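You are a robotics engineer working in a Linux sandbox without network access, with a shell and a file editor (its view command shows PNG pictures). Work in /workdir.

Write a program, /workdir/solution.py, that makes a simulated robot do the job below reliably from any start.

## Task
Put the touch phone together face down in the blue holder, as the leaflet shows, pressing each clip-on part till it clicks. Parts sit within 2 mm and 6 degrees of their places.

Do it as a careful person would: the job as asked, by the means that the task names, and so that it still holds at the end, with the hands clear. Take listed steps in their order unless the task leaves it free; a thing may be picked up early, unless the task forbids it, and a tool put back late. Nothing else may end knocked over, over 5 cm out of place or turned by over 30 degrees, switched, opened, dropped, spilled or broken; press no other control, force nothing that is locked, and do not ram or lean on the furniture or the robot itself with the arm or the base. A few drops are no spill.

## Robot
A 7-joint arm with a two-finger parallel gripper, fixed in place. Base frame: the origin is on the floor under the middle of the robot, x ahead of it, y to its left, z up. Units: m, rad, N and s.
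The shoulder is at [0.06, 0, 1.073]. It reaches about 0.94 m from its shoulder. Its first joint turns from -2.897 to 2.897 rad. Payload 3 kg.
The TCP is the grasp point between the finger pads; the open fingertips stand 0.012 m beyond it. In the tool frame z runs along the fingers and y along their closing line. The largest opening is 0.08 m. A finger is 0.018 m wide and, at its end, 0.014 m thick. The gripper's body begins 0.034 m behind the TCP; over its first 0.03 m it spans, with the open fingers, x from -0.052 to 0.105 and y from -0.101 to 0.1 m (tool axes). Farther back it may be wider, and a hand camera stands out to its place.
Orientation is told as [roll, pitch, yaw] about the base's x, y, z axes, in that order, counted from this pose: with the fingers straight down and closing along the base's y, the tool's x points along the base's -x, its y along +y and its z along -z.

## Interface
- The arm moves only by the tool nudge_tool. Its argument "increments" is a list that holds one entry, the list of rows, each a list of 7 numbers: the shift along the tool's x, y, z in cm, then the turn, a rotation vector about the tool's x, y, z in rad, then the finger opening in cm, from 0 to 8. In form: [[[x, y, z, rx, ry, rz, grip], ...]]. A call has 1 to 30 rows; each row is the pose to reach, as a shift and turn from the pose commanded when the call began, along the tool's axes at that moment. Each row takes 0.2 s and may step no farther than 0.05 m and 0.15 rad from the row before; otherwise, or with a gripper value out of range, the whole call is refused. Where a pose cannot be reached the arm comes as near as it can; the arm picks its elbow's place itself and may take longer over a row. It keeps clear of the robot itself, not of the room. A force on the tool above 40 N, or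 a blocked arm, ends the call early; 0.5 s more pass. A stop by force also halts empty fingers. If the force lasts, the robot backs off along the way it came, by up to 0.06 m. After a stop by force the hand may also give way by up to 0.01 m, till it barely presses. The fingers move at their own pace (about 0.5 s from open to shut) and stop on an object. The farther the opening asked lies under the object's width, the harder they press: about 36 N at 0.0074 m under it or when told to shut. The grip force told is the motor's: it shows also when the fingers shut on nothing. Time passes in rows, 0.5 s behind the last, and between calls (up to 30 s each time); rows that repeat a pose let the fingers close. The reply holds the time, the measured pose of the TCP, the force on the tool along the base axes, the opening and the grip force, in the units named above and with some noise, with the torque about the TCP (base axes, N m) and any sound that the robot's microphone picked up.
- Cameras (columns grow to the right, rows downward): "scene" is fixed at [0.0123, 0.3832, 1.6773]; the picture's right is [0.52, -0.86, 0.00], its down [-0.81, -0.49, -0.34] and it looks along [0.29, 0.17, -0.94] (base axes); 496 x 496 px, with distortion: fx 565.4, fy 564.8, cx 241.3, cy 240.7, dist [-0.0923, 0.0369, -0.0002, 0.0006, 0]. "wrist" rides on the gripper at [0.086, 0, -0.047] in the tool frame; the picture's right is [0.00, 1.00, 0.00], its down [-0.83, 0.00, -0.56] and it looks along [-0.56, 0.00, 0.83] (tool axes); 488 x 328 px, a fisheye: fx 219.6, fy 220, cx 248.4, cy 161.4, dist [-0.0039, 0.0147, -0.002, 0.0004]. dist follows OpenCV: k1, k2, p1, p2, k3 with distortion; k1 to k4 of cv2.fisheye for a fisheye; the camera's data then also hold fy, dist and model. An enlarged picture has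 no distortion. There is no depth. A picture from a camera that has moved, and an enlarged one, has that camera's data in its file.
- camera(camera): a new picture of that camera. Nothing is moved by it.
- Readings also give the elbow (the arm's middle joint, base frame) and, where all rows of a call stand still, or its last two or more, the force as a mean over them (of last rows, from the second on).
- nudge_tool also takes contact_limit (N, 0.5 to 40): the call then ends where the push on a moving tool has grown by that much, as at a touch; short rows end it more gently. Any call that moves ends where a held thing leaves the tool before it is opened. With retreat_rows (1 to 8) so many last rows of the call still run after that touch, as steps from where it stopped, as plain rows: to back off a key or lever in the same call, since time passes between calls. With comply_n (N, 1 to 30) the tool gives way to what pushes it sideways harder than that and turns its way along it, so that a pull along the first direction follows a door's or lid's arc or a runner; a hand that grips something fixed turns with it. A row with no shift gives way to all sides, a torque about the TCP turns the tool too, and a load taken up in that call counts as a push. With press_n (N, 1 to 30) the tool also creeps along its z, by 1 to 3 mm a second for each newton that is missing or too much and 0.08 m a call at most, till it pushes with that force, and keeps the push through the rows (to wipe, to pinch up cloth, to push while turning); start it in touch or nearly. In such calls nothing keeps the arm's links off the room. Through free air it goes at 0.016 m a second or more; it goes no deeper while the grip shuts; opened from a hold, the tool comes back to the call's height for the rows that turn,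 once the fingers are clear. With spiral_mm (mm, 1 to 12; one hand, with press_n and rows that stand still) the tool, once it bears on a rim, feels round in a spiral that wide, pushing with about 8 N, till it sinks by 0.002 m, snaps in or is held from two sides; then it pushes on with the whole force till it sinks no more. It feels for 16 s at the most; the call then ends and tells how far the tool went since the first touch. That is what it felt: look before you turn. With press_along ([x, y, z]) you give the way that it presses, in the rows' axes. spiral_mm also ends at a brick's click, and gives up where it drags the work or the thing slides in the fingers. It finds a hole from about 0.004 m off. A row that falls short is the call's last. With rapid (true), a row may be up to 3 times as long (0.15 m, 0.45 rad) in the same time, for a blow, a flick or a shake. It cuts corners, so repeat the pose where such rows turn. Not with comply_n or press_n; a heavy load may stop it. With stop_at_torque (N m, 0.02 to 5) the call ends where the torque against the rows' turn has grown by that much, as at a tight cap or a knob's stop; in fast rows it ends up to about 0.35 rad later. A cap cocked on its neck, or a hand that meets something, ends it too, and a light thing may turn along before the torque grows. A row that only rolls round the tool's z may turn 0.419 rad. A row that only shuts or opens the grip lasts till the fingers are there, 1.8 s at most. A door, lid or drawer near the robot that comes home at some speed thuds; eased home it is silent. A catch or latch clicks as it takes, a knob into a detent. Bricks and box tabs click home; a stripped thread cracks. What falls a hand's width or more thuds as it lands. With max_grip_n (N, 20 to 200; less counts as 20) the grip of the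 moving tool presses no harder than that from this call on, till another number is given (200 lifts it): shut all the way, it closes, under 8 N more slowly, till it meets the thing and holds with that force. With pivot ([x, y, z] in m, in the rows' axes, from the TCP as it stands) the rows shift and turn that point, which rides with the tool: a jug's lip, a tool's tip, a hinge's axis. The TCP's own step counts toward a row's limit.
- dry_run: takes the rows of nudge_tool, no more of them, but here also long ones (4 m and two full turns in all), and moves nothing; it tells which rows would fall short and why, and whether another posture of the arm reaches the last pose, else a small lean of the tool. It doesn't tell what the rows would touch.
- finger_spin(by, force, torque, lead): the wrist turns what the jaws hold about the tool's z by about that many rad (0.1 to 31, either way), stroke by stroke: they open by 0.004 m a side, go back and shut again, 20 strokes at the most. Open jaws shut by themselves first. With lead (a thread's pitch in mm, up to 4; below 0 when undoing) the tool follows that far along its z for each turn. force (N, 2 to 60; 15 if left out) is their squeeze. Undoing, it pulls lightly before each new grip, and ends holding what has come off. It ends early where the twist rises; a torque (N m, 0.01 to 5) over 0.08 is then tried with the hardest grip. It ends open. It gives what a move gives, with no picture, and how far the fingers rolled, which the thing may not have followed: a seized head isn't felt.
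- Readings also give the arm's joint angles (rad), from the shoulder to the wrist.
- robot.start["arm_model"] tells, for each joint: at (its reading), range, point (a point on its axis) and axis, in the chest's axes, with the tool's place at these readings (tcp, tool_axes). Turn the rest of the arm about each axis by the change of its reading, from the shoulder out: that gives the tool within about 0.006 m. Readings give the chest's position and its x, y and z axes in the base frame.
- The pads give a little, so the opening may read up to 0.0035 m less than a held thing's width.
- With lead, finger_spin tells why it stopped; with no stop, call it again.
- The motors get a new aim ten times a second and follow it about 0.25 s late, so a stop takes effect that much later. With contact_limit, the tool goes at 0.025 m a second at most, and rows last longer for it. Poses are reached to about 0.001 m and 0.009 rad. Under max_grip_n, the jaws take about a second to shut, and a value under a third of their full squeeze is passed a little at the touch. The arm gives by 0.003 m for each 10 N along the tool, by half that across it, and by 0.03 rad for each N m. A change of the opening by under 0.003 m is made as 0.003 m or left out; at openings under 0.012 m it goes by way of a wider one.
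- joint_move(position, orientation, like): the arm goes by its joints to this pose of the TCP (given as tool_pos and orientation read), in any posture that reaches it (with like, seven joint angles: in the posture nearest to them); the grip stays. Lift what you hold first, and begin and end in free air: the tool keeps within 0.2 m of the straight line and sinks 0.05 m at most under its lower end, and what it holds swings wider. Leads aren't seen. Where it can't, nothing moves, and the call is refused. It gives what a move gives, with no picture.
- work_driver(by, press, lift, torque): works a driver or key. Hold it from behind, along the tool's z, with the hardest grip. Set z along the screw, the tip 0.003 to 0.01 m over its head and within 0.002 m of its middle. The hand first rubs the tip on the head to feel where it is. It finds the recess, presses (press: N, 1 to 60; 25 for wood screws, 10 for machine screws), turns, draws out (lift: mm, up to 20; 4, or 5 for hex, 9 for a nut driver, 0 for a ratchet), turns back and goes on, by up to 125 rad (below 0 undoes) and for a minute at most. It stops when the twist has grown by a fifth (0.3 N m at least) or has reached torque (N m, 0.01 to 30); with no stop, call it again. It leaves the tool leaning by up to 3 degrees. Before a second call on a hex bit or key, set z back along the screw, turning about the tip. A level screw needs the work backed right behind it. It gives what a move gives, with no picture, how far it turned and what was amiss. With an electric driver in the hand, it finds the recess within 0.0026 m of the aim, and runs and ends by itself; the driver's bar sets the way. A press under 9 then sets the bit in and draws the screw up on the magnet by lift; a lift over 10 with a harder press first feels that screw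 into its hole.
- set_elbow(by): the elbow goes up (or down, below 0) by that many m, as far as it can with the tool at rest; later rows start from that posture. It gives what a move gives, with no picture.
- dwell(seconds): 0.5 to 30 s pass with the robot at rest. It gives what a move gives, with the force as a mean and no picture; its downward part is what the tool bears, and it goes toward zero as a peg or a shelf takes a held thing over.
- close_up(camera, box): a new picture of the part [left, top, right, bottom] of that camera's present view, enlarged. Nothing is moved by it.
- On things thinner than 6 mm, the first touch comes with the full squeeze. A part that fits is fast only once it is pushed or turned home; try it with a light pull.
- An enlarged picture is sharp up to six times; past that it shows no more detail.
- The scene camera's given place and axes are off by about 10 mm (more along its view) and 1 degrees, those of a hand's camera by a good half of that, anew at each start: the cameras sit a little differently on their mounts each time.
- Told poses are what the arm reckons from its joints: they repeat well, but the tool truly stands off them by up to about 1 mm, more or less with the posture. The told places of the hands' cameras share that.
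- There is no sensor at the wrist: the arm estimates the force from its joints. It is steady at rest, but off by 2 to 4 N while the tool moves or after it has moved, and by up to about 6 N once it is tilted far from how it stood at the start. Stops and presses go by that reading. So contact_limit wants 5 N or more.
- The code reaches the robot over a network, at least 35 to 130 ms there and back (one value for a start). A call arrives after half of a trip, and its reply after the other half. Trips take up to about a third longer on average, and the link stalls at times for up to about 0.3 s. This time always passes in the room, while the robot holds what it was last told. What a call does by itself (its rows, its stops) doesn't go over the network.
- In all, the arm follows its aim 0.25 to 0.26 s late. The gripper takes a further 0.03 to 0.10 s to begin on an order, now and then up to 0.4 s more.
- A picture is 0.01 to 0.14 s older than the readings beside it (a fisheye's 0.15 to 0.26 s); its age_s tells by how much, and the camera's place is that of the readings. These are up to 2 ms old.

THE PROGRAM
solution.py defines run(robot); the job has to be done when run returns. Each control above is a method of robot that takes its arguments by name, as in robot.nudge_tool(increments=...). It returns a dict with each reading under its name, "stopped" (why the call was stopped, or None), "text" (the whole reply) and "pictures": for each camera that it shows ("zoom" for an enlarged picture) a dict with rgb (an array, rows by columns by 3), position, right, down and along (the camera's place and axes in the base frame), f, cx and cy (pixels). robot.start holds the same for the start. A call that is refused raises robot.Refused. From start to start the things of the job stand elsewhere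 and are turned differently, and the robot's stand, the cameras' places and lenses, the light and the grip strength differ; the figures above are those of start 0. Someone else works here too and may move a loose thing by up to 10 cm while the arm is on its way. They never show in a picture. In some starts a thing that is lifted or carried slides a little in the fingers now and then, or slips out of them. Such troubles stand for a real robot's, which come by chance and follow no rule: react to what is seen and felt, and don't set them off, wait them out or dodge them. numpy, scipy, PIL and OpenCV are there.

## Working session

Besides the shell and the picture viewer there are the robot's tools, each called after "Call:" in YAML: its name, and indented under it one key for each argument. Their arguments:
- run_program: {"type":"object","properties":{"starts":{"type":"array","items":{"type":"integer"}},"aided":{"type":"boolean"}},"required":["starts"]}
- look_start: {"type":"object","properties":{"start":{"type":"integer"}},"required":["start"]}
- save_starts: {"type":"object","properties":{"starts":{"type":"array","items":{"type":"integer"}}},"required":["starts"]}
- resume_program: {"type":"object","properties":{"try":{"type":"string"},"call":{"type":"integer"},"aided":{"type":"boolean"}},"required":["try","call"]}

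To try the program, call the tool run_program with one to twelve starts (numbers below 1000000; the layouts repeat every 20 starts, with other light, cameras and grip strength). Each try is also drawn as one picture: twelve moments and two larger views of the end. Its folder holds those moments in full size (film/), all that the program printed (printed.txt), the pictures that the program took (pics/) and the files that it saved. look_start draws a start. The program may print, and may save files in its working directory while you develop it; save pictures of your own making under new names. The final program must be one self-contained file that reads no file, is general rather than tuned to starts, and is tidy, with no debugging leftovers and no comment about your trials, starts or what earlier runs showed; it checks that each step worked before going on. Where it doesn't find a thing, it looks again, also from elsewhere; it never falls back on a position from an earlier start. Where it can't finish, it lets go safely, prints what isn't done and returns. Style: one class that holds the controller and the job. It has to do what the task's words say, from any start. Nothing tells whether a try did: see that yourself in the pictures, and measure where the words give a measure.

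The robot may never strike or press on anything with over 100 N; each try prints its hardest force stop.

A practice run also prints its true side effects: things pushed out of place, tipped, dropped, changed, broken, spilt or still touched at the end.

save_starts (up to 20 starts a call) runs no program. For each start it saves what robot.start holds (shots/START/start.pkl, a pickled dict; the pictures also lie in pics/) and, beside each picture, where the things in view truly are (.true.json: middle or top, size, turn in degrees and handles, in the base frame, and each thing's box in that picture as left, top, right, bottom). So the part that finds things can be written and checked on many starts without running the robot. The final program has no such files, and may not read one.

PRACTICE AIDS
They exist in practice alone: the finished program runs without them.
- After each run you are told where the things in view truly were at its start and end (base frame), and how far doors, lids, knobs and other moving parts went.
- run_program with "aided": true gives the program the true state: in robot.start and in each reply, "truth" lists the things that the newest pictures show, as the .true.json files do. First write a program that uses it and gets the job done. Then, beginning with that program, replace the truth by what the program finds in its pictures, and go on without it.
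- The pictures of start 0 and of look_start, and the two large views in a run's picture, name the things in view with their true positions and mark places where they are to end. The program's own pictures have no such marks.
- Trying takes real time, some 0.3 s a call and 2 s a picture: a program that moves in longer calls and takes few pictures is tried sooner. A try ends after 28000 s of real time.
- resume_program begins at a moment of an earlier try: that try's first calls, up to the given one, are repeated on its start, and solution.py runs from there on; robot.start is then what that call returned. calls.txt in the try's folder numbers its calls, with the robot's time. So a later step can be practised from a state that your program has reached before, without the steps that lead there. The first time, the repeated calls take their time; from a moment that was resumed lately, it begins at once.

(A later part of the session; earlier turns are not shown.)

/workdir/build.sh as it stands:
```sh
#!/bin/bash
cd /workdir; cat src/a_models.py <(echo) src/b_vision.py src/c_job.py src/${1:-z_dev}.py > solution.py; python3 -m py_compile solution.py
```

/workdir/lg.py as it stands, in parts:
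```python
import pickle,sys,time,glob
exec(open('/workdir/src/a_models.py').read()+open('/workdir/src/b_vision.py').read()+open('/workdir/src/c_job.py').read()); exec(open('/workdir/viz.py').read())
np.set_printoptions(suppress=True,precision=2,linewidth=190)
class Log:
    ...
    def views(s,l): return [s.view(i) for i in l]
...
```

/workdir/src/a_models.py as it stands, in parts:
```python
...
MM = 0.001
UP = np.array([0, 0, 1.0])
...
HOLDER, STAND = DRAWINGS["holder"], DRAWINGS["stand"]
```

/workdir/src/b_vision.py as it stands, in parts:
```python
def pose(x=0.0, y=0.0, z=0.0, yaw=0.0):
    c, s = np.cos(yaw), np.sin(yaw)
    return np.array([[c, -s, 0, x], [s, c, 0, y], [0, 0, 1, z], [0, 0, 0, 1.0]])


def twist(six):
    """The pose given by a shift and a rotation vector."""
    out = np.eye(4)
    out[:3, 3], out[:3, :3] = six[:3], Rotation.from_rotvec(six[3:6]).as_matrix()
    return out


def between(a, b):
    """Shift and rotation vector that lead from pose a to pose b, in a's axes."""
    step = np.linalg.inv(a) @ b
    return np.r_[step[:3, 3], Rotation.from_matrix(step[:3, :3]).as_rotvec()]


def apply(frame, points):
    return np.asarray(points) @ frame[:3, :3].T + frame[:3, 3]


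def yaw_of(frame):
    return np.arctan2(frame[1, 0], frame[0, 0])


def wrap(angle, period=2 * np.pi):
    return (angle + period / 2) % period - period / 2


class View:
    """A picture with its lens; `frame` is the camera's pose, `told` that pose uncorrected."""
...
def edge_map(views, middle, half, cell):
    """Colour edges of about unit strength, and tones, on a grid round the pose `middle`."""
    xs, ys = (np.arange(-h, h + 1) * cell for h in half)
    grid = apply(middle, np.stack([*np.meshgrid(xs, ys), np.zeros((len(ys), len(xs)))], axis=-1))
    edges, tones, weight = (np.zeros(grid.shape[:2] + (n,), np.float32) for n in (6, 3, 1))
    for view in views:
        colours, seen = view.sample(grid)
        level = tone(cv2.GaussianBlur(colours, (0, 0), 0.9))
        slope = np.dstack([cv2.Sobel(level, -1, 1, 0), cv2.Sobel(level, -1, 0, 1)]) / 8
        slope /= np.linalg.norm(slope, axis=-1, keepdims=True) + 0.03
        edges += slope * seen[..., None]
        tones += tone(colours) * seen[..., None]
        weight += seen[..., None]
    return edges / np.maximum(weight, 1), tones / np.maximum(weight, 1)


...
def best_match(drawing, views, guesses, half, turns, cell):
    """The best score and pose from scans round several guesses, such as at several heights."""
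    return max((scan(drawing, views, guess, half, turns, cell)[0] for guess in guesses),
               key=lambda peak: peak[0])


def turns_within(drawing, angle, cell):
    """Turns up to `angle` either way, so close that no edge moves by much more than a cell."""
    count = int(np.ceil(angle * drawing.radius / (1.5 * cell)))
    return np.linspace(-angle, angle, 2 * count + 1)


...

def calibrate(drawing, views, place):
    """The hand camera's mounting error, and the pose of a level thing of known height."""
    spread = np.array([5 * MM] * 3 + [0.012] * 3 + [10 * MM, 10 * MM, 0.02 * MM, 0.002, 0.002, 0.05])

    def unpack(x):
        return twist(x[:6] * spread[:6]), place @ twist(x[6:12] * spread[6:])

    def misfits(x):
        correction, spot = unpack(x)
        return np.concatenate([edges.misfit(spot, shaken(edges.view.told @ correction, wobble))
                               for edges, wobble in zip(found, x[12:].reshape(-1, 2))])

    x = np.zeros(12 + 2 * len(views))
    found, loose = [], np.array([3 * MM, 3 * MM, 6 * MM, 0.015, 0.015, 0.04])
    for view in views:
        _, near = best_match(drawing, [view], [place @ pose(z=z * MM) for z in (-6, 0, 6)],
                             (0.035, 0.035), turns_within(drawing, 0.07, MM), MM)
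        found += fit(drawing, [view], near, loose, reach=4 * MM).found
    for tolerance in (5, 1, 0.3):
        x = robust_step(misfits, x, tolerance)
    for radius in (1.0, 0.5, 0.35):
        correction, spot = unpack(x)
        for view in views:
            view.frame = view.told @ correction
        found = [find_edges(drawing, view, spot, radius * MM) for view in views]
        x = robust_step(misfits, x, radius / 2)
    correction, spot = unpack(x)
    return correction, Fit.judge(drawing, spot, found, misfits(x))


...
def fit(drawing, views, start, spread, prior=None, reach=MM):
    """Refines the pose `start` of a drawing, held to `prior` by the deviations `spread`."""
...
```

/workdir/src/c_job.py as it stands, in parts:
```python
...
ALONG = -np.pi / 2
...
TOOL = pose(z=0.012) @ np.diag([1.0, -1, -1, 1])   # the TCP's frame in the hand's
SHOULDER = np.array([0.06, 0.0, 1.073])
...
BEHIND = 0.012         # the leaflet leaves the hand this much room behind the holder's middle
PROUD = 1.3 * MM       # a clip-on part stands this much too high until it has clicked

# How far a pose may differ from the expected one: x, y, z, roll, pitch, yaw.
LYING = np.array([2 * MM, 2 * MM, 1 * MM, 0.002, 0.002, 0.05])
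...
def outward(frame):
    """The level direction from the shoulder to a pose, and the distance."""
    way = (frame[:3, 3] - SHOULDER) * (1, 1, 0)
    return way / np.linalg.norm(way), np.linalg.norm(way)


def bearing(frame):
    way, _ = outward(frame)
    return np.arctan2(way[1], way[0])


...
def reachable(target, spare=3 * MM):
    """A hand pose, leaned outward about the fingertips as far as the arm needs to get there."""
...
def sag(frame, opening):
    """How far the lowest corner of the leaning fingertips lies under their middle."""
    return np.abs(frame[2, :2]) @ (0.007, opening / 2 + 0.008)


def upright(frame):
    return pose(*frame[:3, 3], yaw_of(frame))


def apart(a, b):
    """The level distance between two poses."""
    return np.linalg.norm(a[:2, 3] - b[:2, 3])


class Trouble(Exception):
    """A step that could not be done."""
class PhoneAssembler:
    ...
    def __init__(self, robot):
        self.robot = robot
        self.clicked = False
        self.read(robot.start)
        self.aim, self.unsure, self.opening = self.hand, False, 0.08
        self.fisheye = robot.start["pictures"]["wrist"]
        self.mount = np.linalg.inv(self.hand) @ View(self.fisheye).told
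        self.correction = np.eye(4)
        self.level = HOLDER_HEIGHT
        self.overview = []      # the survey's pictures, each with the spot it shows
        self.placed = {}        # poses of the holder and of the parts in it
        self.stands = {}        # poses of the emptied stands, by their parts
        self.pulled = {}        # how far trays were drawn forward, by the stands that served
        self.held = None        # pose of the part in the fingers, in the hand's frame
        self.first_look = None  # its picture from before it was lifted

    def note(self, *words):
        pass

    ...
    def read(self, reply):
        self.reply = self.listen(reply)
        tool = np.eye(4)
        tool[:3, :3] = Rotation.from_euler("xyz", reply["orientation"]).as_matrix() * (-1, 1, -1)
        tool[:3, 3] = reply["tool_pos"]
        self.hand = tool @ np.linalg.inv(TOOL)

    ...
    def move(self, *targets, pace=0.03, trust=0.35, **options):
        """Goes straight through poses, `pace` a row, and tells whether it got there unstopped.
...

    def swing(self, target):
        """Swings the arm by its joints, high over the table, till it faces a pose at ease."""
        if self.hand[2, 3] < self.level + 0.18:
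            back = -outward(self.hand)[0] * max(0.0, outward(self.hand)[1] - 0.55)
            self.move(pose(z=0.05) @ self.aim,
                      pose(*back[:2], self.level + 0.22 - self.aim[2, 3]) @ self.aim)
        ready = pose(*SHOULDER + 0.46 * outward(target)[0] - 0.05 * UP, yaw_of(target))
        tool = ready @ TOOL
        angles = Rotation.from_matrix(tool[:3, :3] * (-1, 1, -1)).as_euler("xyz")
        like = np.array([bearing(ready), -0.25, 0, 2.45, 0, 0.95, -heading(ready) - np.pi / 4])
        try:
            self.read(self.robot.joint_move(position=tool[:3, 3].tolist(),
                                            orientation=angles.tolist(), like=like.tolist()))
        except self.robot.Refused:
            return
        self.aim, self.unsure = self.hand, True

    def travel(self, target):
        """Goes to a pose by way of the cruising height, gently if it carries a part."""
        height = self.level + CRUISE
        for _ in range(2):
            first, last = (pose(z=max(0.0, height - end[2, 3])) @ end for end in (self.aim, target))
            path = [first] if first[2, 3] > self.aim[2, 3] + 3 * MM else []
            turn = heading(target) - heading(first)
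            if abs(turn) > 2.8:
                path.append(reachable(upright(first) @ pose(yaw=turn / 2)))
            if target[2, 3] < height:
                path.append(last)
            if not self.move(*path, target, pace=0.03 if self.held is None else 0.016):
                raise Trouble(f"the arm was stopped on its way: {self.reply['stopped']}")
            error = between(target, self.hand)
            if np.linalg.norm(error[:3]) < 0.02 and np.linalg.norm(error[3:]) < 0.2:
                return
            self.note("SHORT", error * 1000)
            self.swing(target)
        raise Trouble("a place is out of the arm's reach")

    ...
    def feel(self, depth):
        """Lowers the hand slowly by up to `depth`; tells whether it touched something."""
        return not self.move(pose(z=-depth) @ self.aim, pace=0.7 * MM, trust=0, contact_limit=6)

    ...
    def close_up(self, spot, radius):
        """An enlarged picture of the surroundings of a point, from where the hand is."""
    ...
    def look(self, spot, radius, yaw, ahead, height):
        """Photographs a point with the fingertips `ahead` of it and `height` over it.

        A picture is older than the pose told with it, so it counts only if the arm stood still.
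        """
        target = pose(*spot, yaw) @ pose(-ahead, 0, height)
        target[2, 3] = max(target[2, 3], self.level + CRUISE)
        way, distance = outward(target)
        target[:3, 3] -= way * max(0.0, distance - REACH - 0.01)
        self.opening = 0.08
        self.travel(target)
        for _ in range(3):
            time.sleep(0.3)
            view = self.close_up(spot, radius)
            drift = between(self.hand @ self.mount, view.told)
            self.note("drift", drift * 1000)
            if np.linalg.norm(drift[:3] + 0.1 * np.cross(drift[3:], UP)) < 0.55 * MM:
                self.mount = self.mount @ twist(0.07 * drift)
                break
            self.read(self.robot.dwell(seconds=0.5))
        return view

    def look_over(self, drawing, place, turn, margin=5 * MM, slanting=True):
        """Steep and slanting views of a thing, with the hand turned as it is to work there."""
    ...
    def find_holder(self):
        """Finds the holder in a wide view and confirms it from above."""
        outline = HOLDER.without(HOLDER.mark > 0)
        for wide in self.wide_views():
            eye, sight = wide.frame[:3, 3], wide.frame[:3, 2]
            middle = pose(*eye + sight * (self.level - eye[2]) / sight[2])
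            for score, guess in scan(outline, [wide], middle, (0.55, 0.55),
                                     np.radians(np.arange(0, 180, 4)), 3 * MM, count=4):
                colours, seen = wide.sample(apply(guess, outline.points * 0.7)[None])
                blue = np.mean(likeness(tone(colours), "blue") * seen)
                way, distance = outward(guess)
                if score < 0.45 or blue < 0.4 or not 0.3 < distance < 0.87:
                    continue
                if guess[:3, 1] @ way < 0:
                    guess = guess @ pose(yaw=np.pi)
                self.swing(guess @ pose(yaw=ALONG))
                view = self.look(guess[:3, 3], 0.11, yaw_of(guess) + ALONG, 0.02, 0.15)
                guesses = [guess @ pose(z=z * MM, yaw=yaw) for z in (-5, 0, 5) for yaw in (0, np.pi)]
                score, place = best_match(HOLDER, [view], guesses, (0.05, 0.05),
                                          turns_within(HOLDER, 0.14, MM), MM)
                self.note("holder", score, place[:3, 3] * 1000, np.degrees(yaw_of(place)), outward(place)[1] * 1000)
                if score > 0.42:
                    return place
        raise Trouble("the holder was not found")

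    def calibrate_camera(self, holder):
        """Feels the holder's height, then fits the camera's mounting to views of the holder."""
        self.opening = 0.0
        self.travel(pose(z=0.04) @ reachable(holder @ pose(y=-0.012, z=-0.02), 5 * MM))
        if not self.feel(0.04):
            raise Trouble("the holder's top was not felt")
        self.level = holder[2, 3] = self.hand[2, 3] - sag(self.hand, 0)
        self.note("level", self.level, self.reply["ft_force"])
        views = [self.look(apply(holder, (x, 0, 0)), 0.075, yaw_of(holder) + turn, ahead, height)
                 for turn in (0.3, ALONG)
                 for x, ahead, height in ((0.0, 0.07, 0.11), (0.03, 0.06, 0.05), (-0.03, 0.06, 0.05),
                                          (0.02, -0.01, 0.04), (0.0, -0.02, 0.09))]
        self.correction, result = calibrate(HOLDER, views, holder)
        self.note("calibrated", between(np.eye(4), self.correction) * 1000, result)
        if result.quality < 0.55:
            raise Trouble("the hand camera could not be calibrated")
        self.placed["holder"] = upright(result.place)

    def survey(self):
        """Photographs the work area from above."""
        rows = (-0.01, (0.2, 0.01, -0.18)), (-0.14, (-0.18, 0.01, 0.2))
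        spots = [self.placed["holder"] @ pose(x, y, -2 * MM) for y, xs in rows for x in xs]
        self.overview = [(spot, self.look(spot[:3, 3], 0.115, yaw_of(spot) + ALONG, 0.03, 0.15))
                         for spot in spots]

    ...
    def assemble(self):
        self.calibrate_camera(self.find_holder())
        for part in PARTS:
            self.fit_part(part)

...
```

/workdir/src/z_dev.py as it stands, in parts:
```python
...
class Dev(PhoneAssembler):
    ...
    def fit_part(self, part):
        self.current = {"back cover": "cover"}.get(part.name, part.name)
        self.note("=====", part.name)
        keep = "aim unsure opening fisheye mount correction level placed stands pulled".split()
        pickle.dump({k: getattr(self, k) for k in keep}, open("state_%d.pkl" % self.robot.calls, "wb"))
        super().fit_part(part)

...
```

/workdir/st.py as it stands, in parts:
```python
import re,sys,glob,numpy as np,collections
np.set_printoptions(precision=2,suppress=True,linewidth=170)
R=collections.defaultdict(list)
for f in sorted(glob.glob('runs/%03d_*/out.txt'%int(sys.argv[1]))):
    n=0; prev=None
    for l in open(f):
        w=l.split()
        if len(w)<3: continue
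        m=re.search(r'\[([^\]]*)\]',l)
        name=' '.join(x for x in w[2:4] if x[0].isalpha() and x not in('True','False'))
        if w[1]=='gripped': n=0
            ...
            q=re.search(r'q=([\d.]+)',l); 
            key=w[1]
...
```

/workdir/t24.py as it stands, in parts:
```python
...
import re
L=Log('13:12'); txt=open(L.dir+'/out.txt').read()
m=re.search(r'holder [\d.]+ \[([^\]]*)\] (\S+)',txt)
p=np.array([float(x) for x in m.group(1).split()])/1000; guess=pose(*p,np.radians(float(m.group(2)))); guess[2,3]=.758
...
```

View /workdir/pics/o.png

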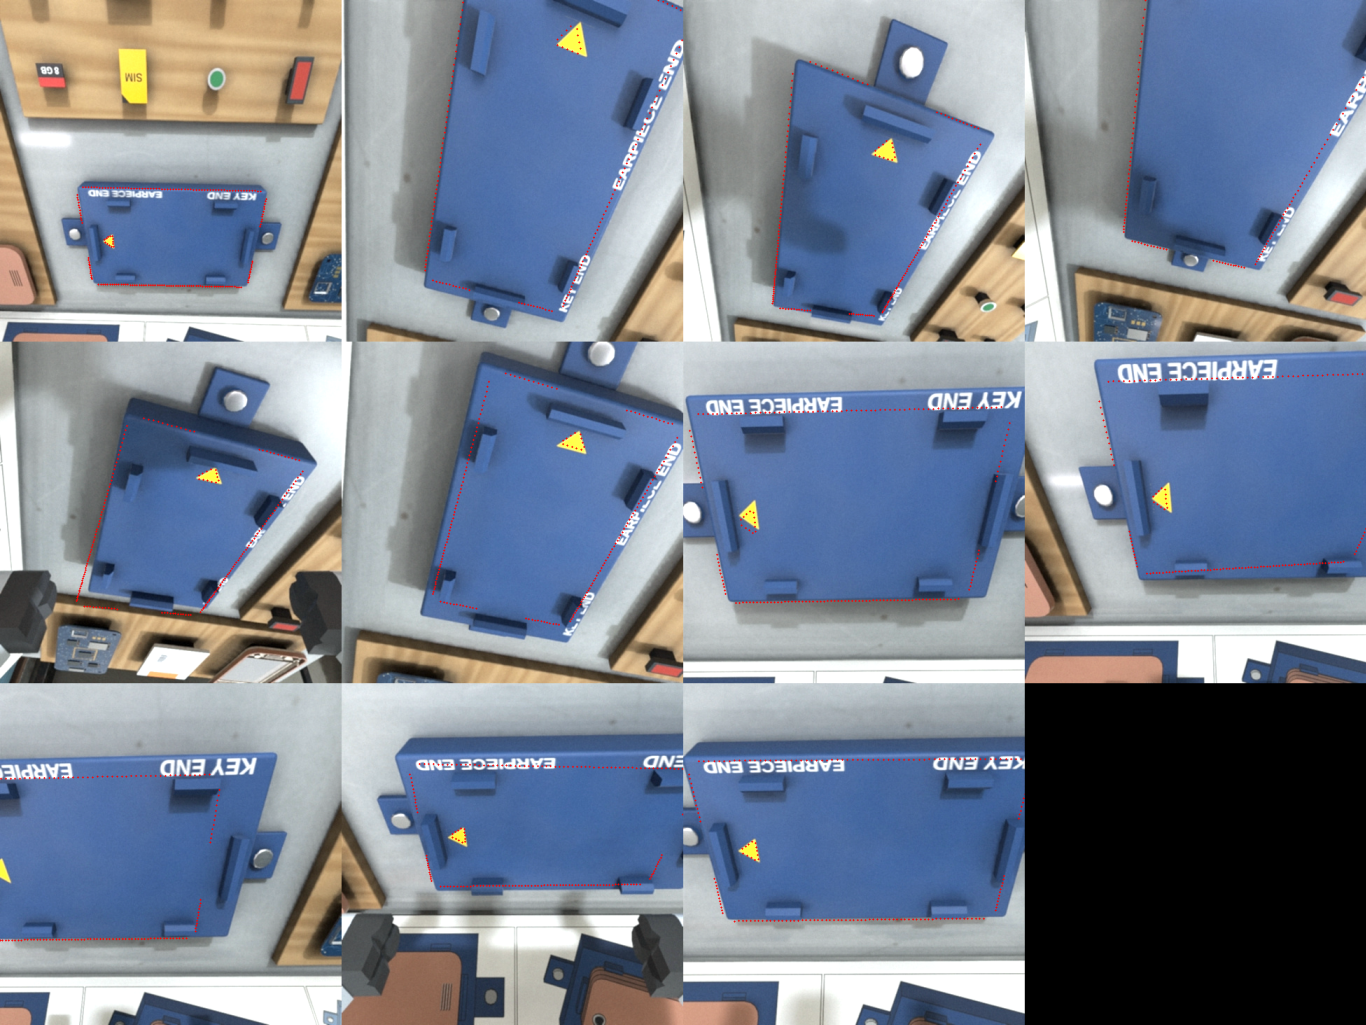

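```bash
cd /workdir && python3 - <<'E'
s=open('src/b_vision.py').read()
s=s.replace('''def calibrate(drawing, views, place):
    """The hand camera's mounting error, and the pose of a level thing of known height."""
''','''def calibrate(drawing, views, place, doubt):
    """The hand camera's mounting error, and the pose of a level thing of known height.

    In each view the thing may show up to `doubt` away from where it is expected.
    """
''')
old=s[s.index("    for view in views:\n        _, near = best_match"):s.index("    for tolerance in (5, 1, 0.3):")]
new='''    guesses = [place @ pose(z=z) for z in np.arange(-doubt, doubt + MM, 3 * MM)]
    for view in views:
        _, near = best_match(drawing, [view], guesses, (1.5 * doubt, 1.5 * doubt),
                             turns_within(drawing, 0.07, MM), MM)
        found += fit(drawing, [view], near, loose, reach=3 * MM).found
'''
s=s.replace(old,new).replace("[5 * MM] * 3 + [0.012] * 3","[6 * MM] * 3 + [0.012] * 3")
open('src/b_vision.py','w').write(s)
E
cat > t23.py <<'E'
exec(open('lg.py').read())
import re
rng=np.random.default_rng(0)
for d in sorted(glob.glob('runs/01[23]_start*')):
    run=d.split('/')[1].replace('_start',':')
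    try: L=Log(run)
    except Exception as e: continue
    if not L.fits: continue
    txt=open(d+'/out.txt').read()
    m=re.search(r'holder [\d.]+ \[([^\]]*)\] (\S+)',txt); lv=float(re.search(r'level ([\d.]+)',txt).group(1))
    p=np.array([float(x) for x in m.group(1).split()])/1000; guess=pose(*p,np.radians(float(m.group(2))))
    nums=L.fits[0][3]; final=L.corr; L.corr=np.eye(4)
    t=time.time(); guess[2,3]=0.758
    c1,r1=calibrate(HOLDER,L.views([nums[i] for i in (0,4,5,9)]),guess,.024); t1=time.time()-t
    L.corr=c1; h=upright(r1.place); h[2,3]=lv
    c2,r2=calibrate(HOLDER,L.views(nums),h,.003)
    print(run,'q %.2f %.2f'%(r1.quality,r2.quality),between(r1.place,r2.place)[[0,1,5]]*1000,between(np.eye(4),c2)*1000,'%.1fs'%t1,end=' | ')
    # artificial mounting errors
    L.corr=np.eye(4); true=upright(r2.place)
    for k in range(5):
        err=twist(rng.normal(0,1,6)*np.array([.007,.007,.011,.012,.012,.012]))
        V=L.views([0]+[nums[i] for i in (0,4,5,9)])
        for v in V: v.told=v.frame=v.told@c2@np.linalg.inv(err)
        g=true@pose(*rng.normal(0,.012,2),0,rng.normal(0,.03)); g[2,3]=.758
        s,pl=best_match(HOLDER,V[:1],[g@pose(z=z*MM,yaw=y) for z in range(-24,25,6) for y in (0,np.pi)],(.05,.05),turns_within(HOLDER,.14,MM),MM)
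        pl[2,3]=.758
        c,r=calibrate(HOLDER,V[1:],pl,.024)
        print('%.2f/%.2f/%.1f'%(s,r.quality,apart(r.place,true)*1000),end=' ',flush=True)
    print()
E
python3 t23.py
```

```text
012:14 q 0.96 0.84 [ 0.1   0.08 -3.38] [ -3.28   6.63 -11.62   4.11  -5.95  -1.62] 2.3s | 0.57/0.97/0.1 0.59/0.65/0.7 0.56/0.96/0.1 0.58/0.61/0.8 0.55/0.97/0.1 
012:18 q 0.97 0.95 [-0.19 -0.02  0.64] [ 3.9   4.04 -0.53 -0.02 -0.29  3.08] 2.4s | 0.59/0.97/0.2 0.59/0.55/0.8 0.59/0.97/0.2 0.62/0.52/0.8 0.60/0.97/0.2 
012:19 q 0.95 0.91 [ 0.13 -0.02  0.64] [-2.29  0.07  8.68  5.19 -2.95  3.37] 2.3s | 0.61/0.94/0.1 0.63/0.95/0.1 0.61/0.95/0.1 0.61/0.95/0.1 0.60/0.94/0.1 
012:2 q 0.96 0.94 [-0.03  0.24  0.47] [-3.09 -0.98  3.4   3.37  1.24 -5.7 ] 2.2s | 0.64/0.67/0.1 0.62/0.96/0.2 0.65/0.96/0.2 0.63/0.96/0.2 0.65/0.96/0.2 
012:3 q 0.94 0.93 [-0.1   0.25 -1.01] [  3.21  -4.47  -4.55   1.6  -11.62   4.36] 2.3s | 0.60/0.94/0.3 0.58/0.94/0.3 0.58/0.95/0.3 0.60/0.70/0.3 0.59/0.94/0.3 
012:4 q 0.97 0.93 [-0.12  0.16 -2.26] [ 3.   -8.68  1.91  8.7  -4.33 -0.14] 2.2s | 0.55/0.68/0.5 0.57/0.97/0.2 0.59/0.97/0.2 0.56/0.69/0.5 0.57/0.97/0.2 
012:5 q 0.98 0.89 [-0.1  -0.01  0.8 ] [ 5.07  5.71 -3.92 -2.87 -1.73  6.06] 2.2s | 0.57/0.98/0.1 0.58/0.98/0.1 0.59/0.98/0.1 0.57/0.72/0.2 0.57/0.68/1.0 
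012:6 q 0.99 0.88 [-0.17  0.16 -1.63] [  3.05   0.21 -10.98  -2.97   0.52   5.94] 2.2s | 0.55/0.67/0.6 0.54/0.56/0.4 0.55/0.99/0.2 0.54/0.99/0.2 0.55/0.99/0.2 
012:8 q 0.97 0.92 [-0.12  0.03 -1.25] [  1.9   -4.6  -17.49  -5.64   0.2    0.1 ] 2.2s | 0.57/0.97/0.1 0.57/0.97/0.1 0.56/0.97/0.1 0.57/0.98/0.1 0.56/0.97/0.1 
013:10 q 0.67 0.87 [ 0.01 -0.28 -7.8 ] [ -4.87   0.12   1.1   -7.64 -10.04   0.2 ] 2.2s | 0.57/0.39/0.9 0.56/0.95/0.1 0.57/0.95/0.1 0.57/0.95/0.1 0.57/0.95/0.1 
013:11 q 0.52 0.94 [  0.84  -0.5  -34.3 ] [ 1.65  3.74  3.86 -6.66 -2.1   5.24] 2.2s | 0.63/0.52/0.9 0.61/0.96/0.0 0.58/0.96/0.0 0.59/0.96/0.0 0.60/0.72/0.9 
013:12 q 0.94 0.87 [-0.1   0.14  0.73] [ 0.12 -7.59 10.64 -6.04 -3.48 -3.05] 2.2s | 0.59/0.59/0.2 0.58/0.95/0.2 0.57/0.95/0.2 0.59/0.60/0.2 0.57/0.61/0.2 
013:2 q 0.97 0.95 [ 0.11  0.02 -1.27] [-2.89 -0.86  3.6   5.06 -0.28 -6.38] 2.2s | 0.64/0.97/0.1 0.63/0.97/0.1 0.65/0.97/0.1 0.62/0.97/0.1 0.64/0.97/0.1 
013:3 q 0.97 0.96 [ 0.08 -0.1   0.55] [  3.3   -4.48  -4.51   1.43 -11.5    3.1 ] 2.2s | 0.58/0.71/0.3 0.58/0.97/0.1 0.61/0.71/0.3 0.57/0.97/0.1 0.62/0.71/0.3 
013:4 q 0.97 0.95 [-0.01 -0.06  0.43] [ 2.93 -8.65  1.67  8.58 -2.79 -0.59] 2.2s | 0.57/0.98/0.1 0.56/0.98/0.1 0.58/0.98/0.1 0.58/0.98/0.1 0.56/0.97/0.1 
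013:5 q 0.96 0.91 [0.   0.03 0.13] [ 4.96  5.77 -3.96 -2.95 -1.6   5.94] 2.2s | 0.58/0.65/0.2 0.59/0.48/1.0 0.58/0.96/0.0 0.59/0.96/0.0 0.60/0.96/0.0 
013:6 q 0.91 0.90 [ 0.13  0.26 -1.76] [  2.87   0.04 -10.89  -2.96   2.02   2.27] 2.2s | 0.55/0.91/0.3 0.56/0.91/0.3 0.57/0.91/0.3 0.56/0.91/0.3 0.54/0.91/0.3 
013:9 q 0.46 0.97 [  0.3    0.59 -22.58] [  4.04  -5.96   1.15 -14.42   2.36   8.53] 2.1s | 0.63/0.70/0.1 0.63/0.67/1.1 0.63/0.97/0.1 0.62/0.68/0.8 0.64/0.45/0.6 
```

```bash
cd /workdir && sed -i 's/    for radius in (1.0, 0.5, 0.35):/    for radius in (3, 2, 1.5, 1.0, 0.5, 0.35):/' src/b_vision.py && python3 t23.py | cut -c1-22,80-
```

```text
012:14 q 0.97 0.84 [ 062] 2.0s | 0.57/0.96/0.1 0.59/0.97/0.1 0.56/0.96/0.1 0.58/0.97/0.1 0.55/0.96/0.1 
012:18 q 0.97 0.95 [-00s | 0.59/0.97/0.2 0.59/0.97/0.2 0.59/0.97/0.2 0.62/0.97/0.2 0.60/0.97/0.2 
012:19 q 0.95 0.91 [ 09s | 0.61/0.94/0.1 0.63/0.95/0.1 0.61/0.95/0.1 0.61/0.95/0.1 0.60/0.94/0.1 
012:2 q 0.96 0.94 [-0.s | 0.64/0.96/0.2 0.62/0.96/0.2 0.65/0.96/0.2 0.63/0.96/0.2 0.65/0.96/0.2 
012:3 q 0.94 0.93 [-0.5] 1.9s | 0.60/0.94/0.3 0.58/0.94/0.3 0.58/0.95/0.3 0.60/0.94/0.3 0.59/0.94/0.3 
012:4 q 0.97 0.93 [-0.s | 0.55/0.97/0.2 0.57/0.97/0.2 0.59/0.97/0.2 0.56/0.97/0.2 0.57/0.97/0.2 
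012:5 q 0.98 0.88 [-0.s | 0.57/0.98/0.1 0.58/0.98/0.1 0.59/0.98/0.1 0.57/0.98/0.1 0.57/0.98/0.1 
012:6 q 0.99 0.88 [-0.4] 1.7s | 0.55/0.99/0.2 0.54/0.99/0.2 0.55/0.99/0.2 0.54/0.99/0.2 0.55/0.99/0.2 
012:8 q 0.97 0.92 [-0.9] 1.7s | 0.57/0.97/0.1 0.57/0.97/0.1 0.56/0.97/0.1 0.57/0.97/0.1 0.56/0.97/0.1 
013:10 q 0.95 0.87 [-02 ] 1.6s | 0.57/0.95/0.1 0.56/0.95/0.1 0.57/0.95/0.1 0.57/0.94/0.1 0.57/0.95/0.1 
013:11 q 0.96 0.94 [-08s | 0.63/0.96/0.0 0.61/0.96/0.0 0.58/0.96/0.0 0.59/0.96/0.0 0.60/0.96/0.0 
013:12 q 0.95 0.87 [-08s | 0.59/0.94/0.2 0.58/0.95/0.2 0.57/0.95/0.2 0.59/0.94/0.2 0.57/0.96/0.2 
013:2 q 0.97 0.95 [ 0.s | 0.64/0.97/0.1 0.63/0.97/0.1 0.65/0.97/0.1 0.62/0.97/0.1 0.64/0.97/0.1 
013:3 q 0.97 0.96 [ 0. ] 1.9s | 0.58/0.97/0.1 0.58/0.97/0.1 0.61/0.97/0.1 0.57/0.97/0.1 0.62/0.97/0.1 
013:4 q 0.97 0.95 [-0.s | 0.57/0.97/0.1 0.56/0.97/0.1 0.58/0.97/0.1 0.58/0.98/0.1 0.56/0.97/0.1 
013:5 q 0.96 0.91 [0.  0.58/0.96/0.0 0.59/0.96/0.0 0.58/0.96/0.0 0.59/0.96/0.0 0.60/0.96/0.0 
013:6 q 0.91 0.90 [ 0.5] 2.0s | 0.55/0.91/0.3 0.56/0.91/0.3 0.57/0.91/0.3 0.56/0.91/0.3 0.54/0.91/0.3 
013:9 q 0.97 0.97 [ 0.2] 1.9s | 0.63/0.97/0.1 0.63/0.97/0.1 0.63/0.97/0.1 0.62/0.97/0.1 0.64/0.97/0.1 
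```

```bash
cd /workdir && cp src/c_job.py src/c_job_v4.bak && python3 - <<'E'
s=open('src/c_job.py').read()
def rep(a,b,new):
    global s
    i=s.index(a); j=s.index(b,i); s=s[:i]+new+s[j:]
rep('    def swing(self, target):','    def travel(self, target):','''    def take_posture(self, posture, toward, yaw):
        """Moves by the joints to a posture that faces a bearing; tells whether there was a way."""
        distance, height, shoulder, elbow = posture
        target = pose(*SHOULDER, toward) @ pose(distance, 0, height, yaw - toward)
        tool = target @ TOOL
        angles = Rotation.from_matrix(tool[:3, :3] * (-1, 1, -1)).as_euler("xyz")
        like = np.array([toward, shoulder, 0, elbow, 0, np.pi - shoulder - elbow,
                         -wrap(yaw - toward - 1.25 * np.pi) - np.pi / 4])
        try:
            self.read(self.robot.joint_move(position=tool[:3, 3].tolist(),
                                            orientation=angles.tolist(), like=like.tolist()))
        except self.robot.Refused:
            return False
        self.aim, self.unsure = self.hand, True
        return True

    def swing(self, target):
        """Swings the arm, high over the table, till it faces a pose at ease.

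        If the scene camera's post is in the way, the hand passes over the shoulder.
        """
        if self.hand[2, 3] < self.level + 0.18:
            back = -outward(self.hand)[0] * max(0.0, outward(self.hand)[1] - 0.55)
            self.move(pose(z=0.05) @ self.aim,
                      pose(*back[:2], self.level + 0.22 - self.aim[2, 3]) @ self.aim)
        detours = itertools.product(bearing(self.hand) + np.array([0, -0.4, 0.4, -0.8]), TUCKED)
        while not self.take_posture(AT_EASE, bearing(target), yaw_of(target)):
            self.note("DETOUR")
            if not any(self.take_posture(posture, toward, yaw_of(self.hand))
                       for toward, posture in detours):
                return

''')
s=s.replace('''PROUD = 1.3 * MM ''','''PROUD = 1.3 * MM ''')
s=s.replace('''# How far a pose may differ''','''# Postures: the fingertips' distance and height from the shoulder, the shoulder's and elbow's angle.
AT_EASE = 0.46, -0.05, -0.25, 2.45
TUCKED = (-0.074, 0.367, -1.15, 1.6), (0.035, 0.323, -1.15, 1.9), (-0.035, 0.428, -0.9, 1.3)

# How far a pose may differ''')
rep('        for _ in range(3):\n            time.sleep(0.3)','        return view\n\n    def look_over','''        for allowed in (0.6, 0.8, 1.0):
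            time.sleep(0.3)
            view = self.close_up(spot, radius)
            drift = between(self.hand @ self.mount, view.told)
            self.note("drift", drift * 1000)
            if np.linalg.norm(drift[:3] + 0.1 * np.cross(drift[3:], UP)) < allowed * MM:
                self.sightings += 1
                self.mount = self.mount @ twist(drift / min(self.sightings, 15))
                break
            self.read(self.robot.dwell(seconds=0.5))
''')
s=s.replace('''        self.mount = np.linalg.inv(self.hand) @ View(self.fisheye).told
''','''        self.mount = np.linalg.inv(self.hand) @ View(self.fisheye).told
        self.sightings = 1      # how many readings went into the hand camera's `mount`
''')
s=s.replace('''                guesses = [guess @ pose(z=z * MM, yaw=yaw) for z in (-5, 0, 5) for yaw in (0, np.pi)]
''','''                guesses = [guess @ pose(z=z * MM, yaw=yaw)
                           for z in range(-24, 25, 6) for yaw in (0, np.pi)]
''')
s=s.replace('''                if score > 0.42:
                    return place
''','''                if score > 0.45:
                    return pose(*place[:2, 3], self.level, yaw_of(place))
''')
rep('    def calibrate_camera(self, holder):','    def survey(self):','''    def calibrate_camera(self, holder, views, stations, doubt):
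        """Adds views of the holder, fits the hand camera's mounting to them, and tells its pose."""
        for turns in ((0.3, ALONG), (0.0, -1.2), (-0.4, -1.9)):
            new = [self.look(apply(holder, (x, 0, 0)), 0.075 + doubt, yaw_of(holder) + turn,
                             ahead, height) for turn in turns for x, ahead, height in stations]
            correction, result = calibrate(HOLDER, views + new, holder, doubt)
            self.note("calibrated", between(np.eye(4), correction) * 1000, result)
            if result.quality > 0.65:
                self.correction = correction
                views += new
                return upright(result.place)
        raise Trouble("the hand camera could not be calibrated")

    def measure_holder(self):
        """Finds the holder, feels its height, and calibrates the hand camera on it."""
        views, high = [], ((0, 0.07, 0.11), (0, -0.02, 0.09))
        holder = self.calibrate_camera(self.find_holder(), views, high, 24 * MM)
        self.opening = 0.0
        self.travel(pose(z=0.04) @ reachable(holder @ pose(y=-0.012, z=-0.02), 5 * MM))
        if not self.feel(0.04):
            raise Trouble("the holder's top was not felt")
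        self.level = holder[2, 3] = self.hand[2, 3] - sag(self.hand, 0)
        self.note("level", self.level, self.reply["ft_force"])
        low = (0.03, 0.06, 0.05), (-0.03, 0.06, 0.05), (0.02, -0.01, 0.04)
        self.placed["holder"] = self.calibrate_camera(holder, views, low, 3 * MM)

''')
s=s.replace("        self.calibrate_camera(self.find_holder())\n","        self.measure_holder()\n")
open('src/c_job.py','w').write(s)
s=open('src/z_dev.py').read()
s=s.replace('"aim unsure opening fisheye mount correction','"aim unsure opening fisheye mount sightings correction')
open('src/z_dev.py','w').write(s)
E
./build.sh; python3 st.py 13 insp lowered seated held1 2>&1 | cut -c1-170
```

```text
lowered touch panel     7 [ 0.12  0.    1.64 -0.43  1.43  0.6 ] [0.18 0.04 0.18] max [0.32 0.48 2.36] minq -0.93
lowered display module  7 [ 0.16  0.05  5.48  0.48 -1.64 -0.79] [0.13 0.31 0.31] max [0.45 0.48 5.8 ] minq -1.36
lowered home button     7 [ 0.1   0.08  7.28  0.01 -1.49 -1.52] [0.27 0.07 0.15] max [0.33 0.29 7.64] minq -5.45
lowered earpiece        7 [-0.07  0.    7.27 -0.13  1.08 -2.24] [0.12 0.44 0.4 ] max [0.73 0.49 7.86] minq -3.45
lowered main board      7 [ 0.05  0.06  3.71  0.25  0.56 -0.66] [0.15 0.19 0.44] max [0.39 0.68 4.8 ] minq -5.97
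lowered camera          7 [-0.1   0.    0.69 -1.93 -0.41  1.06] [0.3  0.09 0.4 ] max [0.3  0.19 1.28] minq -1.99
lowered shield can      7 [-0.02  0.1   1.72 -0.46 -0.52  1.2 ] [0.27 0.16 0.16] max [0.33 0.38 1.92] minq -2.23
lowered inner frame     7 [-0.04 -0.11  0.31  0.94 -0.92 -1.55] [0.27 0.21 0.46] max [0.43 0.33 1.  ] minq -3.80
lowered coin motor      7 [-0.08  0.03  4.27  0.02  2.12  0.77] [0.21 0.06 0.18] max [0.43 0.23 4.71] minq -4.12
lowered ringer          7 [-0.14  0.03  2.67  0.24 -0.18 -1.37] [0.07 0.16 0.25] max [0.41 0.37 3.41] minq -3.21
lowered memory card     7 [-0.01  0.07  3.75  0.47 -0.57  1.65] [0.19 0.1  0.27] max [0.34 0.32 4.09] minq -4.11
lowered sim card        7 [ 0.   -0.04  4.05 -1.64  0.6   2.51] [0.19 0.15 0.22] max [0.39 0.35 4.63] minq -1.37
lowered battery         7 [-0.06  0.    0.93  0.45 -0.5   2.25] [0.1  0.09 0.47] max [0.32 0.31 1.54] minq -2.50
lowered back cover      7 [ 0.01 -0.1   0.47 -0.6  -0.01  0.52] [0.13 0.34 0.38] max [0.31 0.36 0.81] minq -3.14
seated  touch panel     7 [ 0.11  0.   -0.04  0.17  1.13 -0.44] [0.24 0.24 0.12] max [0.43 0.34 0.17] minq -1.02
seated  display module  7 [ -0.23   0.17  -0.27   0.76 -14.87  -1.25] [0.21 0.18 0.12] max [0.5  0.39 0.45] minq -4.77
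seated  home button     8 [-0.12 -0.14 -0.02 -5.12 -4.82  3.34] [0.5  0.53 0.18] max [0.88 5.18 0.77] minq -19.48
seated  earpiece        8 [ 0.04  0.36 -0.03 -7.86 -4.8   0.14] [0.27 0.34 0.24] max [1.41 0.67 0.41] minq -42.00
seated  main board      7 [ 0.01  0.08 -0.1   1.88 -2.33  1.86] [0.13 0.18 0.1 ] max [0.3  0.31 0.17] minq -2.25
seated  camera          7 [-0.39  0.03  1.17  4.89  6.6   2.87] [0.44 0.22 0.18] max [0.69 0.44 1.37] minq -4.34
seated  shield can      7 [-0.44  0.23  0.44  0.63  0.74 -0.58] [0.18 0.06 0.15] max [0.76 0.46 0.57] minq -3.36
seated  inner frame     7 [ 0.   -0.12  1.23 -0.96 -0.22 -0.46] [0.22 0.03 0.03] max [1.08 0.41 1.29] minq -4.78
seated  coin motor      7 [ 0.14  0.15 -0.09 -1.92 -0.4   0.01] [0.4  0.7  0.21] max [0.57 0.79 0.23] minq -0.08
seated  ringer          7 [ -0.05   0.06   0.14  -2.96 -10.44  -3.64] [0.18 0.22 0.28] max [0.39 0.36 0.52] minq -8.20
seated  memory card     7 [ 0.46  0.16  1.24  8.25 45.25  0.85] [0.36 0.15 0.47] max [0.73 0.49 1.64] minq -3.46
seated  sim card        7 [-0.11 -0.22  1.22  9.69  5.5   5.37] [0.33 0.09 0.07] max [0.35 0.63 1.29] minq -1.20
seated  battery         7 [-0.04 -0.01  1.33 -0.96 -0.75  1.18] [0.1  0.19 0.04] max [0.4  0.27 1.44] minq -2.26
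seated  back cover      7 [ 0.1   0.01  1.17  1.49 -1.03 -0.11] [0.19 0.41 0.19] max [0.37 0.55 1.38] minq -3.08
held1   touch panel     8 [ 0.1  -0.04 -0.02 -0.56  1.92 -0.15  0.81] [0.13 0.09 0.07] max [0.37 0.2  0.21] minq 0.80
held1   display module  7 [ 0.29 -0.12 -0.14 -0.14  1.46 -0.12  1.  ] [0.1  0.1  0.04] max [0.38 0.19 0.26] minq 0.95
held1   home button     7 [-0.11  0.14  0.01 -6.04  0.01  0.    1.  ] [0.04 0.21 0.03] max [0.15 0.44 0.04] minq 0.82
held1   earpiece        7 [-0.12 -0.04  0.   -2.5  -0.07 -0.09  1.  ] [0.06 0.12 0.01] max [0.18 0.92 0.09] minq 1.00
held1   main board      7 [ 0.08 -0.07  0.   -1.18 -0.24 -0.24  0.99] [0.16 0.06 0.13] max [0.32 0.29 0.17] minq 0.96
held1   camera          7 [-0.02 -0.18  0.01  0.09  3.15 -0.17  0.84] [0.21 0.03 0.01] max [0.35 0.2  0.04] minq 0.82
held1   shield can      7 [-0.21 -0.1   0.05  0.5   0.36  0.88  1.  ] [0.19 0.07 0.04] max [0.89 0.26 0.13] minq 1.00
held1   inner frame     7 [ 0.09 -0.04 -0.04 -0.66 -1.4  -0.86  0.96] [0.12 0.15 0.12] max [0.4  0.3  0.18] minq 0.80
held1   coin motor      7 [-0.14  0.02  0.01  2.47 -0.03  0.    1.  ] [0.01 0.07 0.01] max [0.22 0.34 0.03] minq 0.97
held1   ringer          7 [-0.05 -0.11 -0.01 -2.23 -0.11 -1.87  0.62] [0.15 0.31 0.04] max [0.27 0.53 0.08] minq 0.44
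held1   memory card     8 [ 0.   -0.15  0.   -0.01 -0.04  0.24  1.  ] [0.25 0.16 0.02] max [0.61 0.31 0.07] minq 1.00
held1   sim card        7 [ 0.   -0.09 -0.01 -1.47 -1.01 -3.63  1.  ] [0.38 0.15 0.04] max [0.57 0.28 0.06] minq 0.89
held1   battery         8 [ 0.24 -0.13  0.03 -1.37 -0.54  1.27  1.  ] [0.23 0.11 0.03] max [0.4  0.25 0.14] minq 1.00
held1   back cover      7 [ 0.08 -0.04  0.   -0.59 -1.36  0.77  0.99] [0.1  0.19 0.06] max [0.33 0.33 0.14] minq 0.68
```

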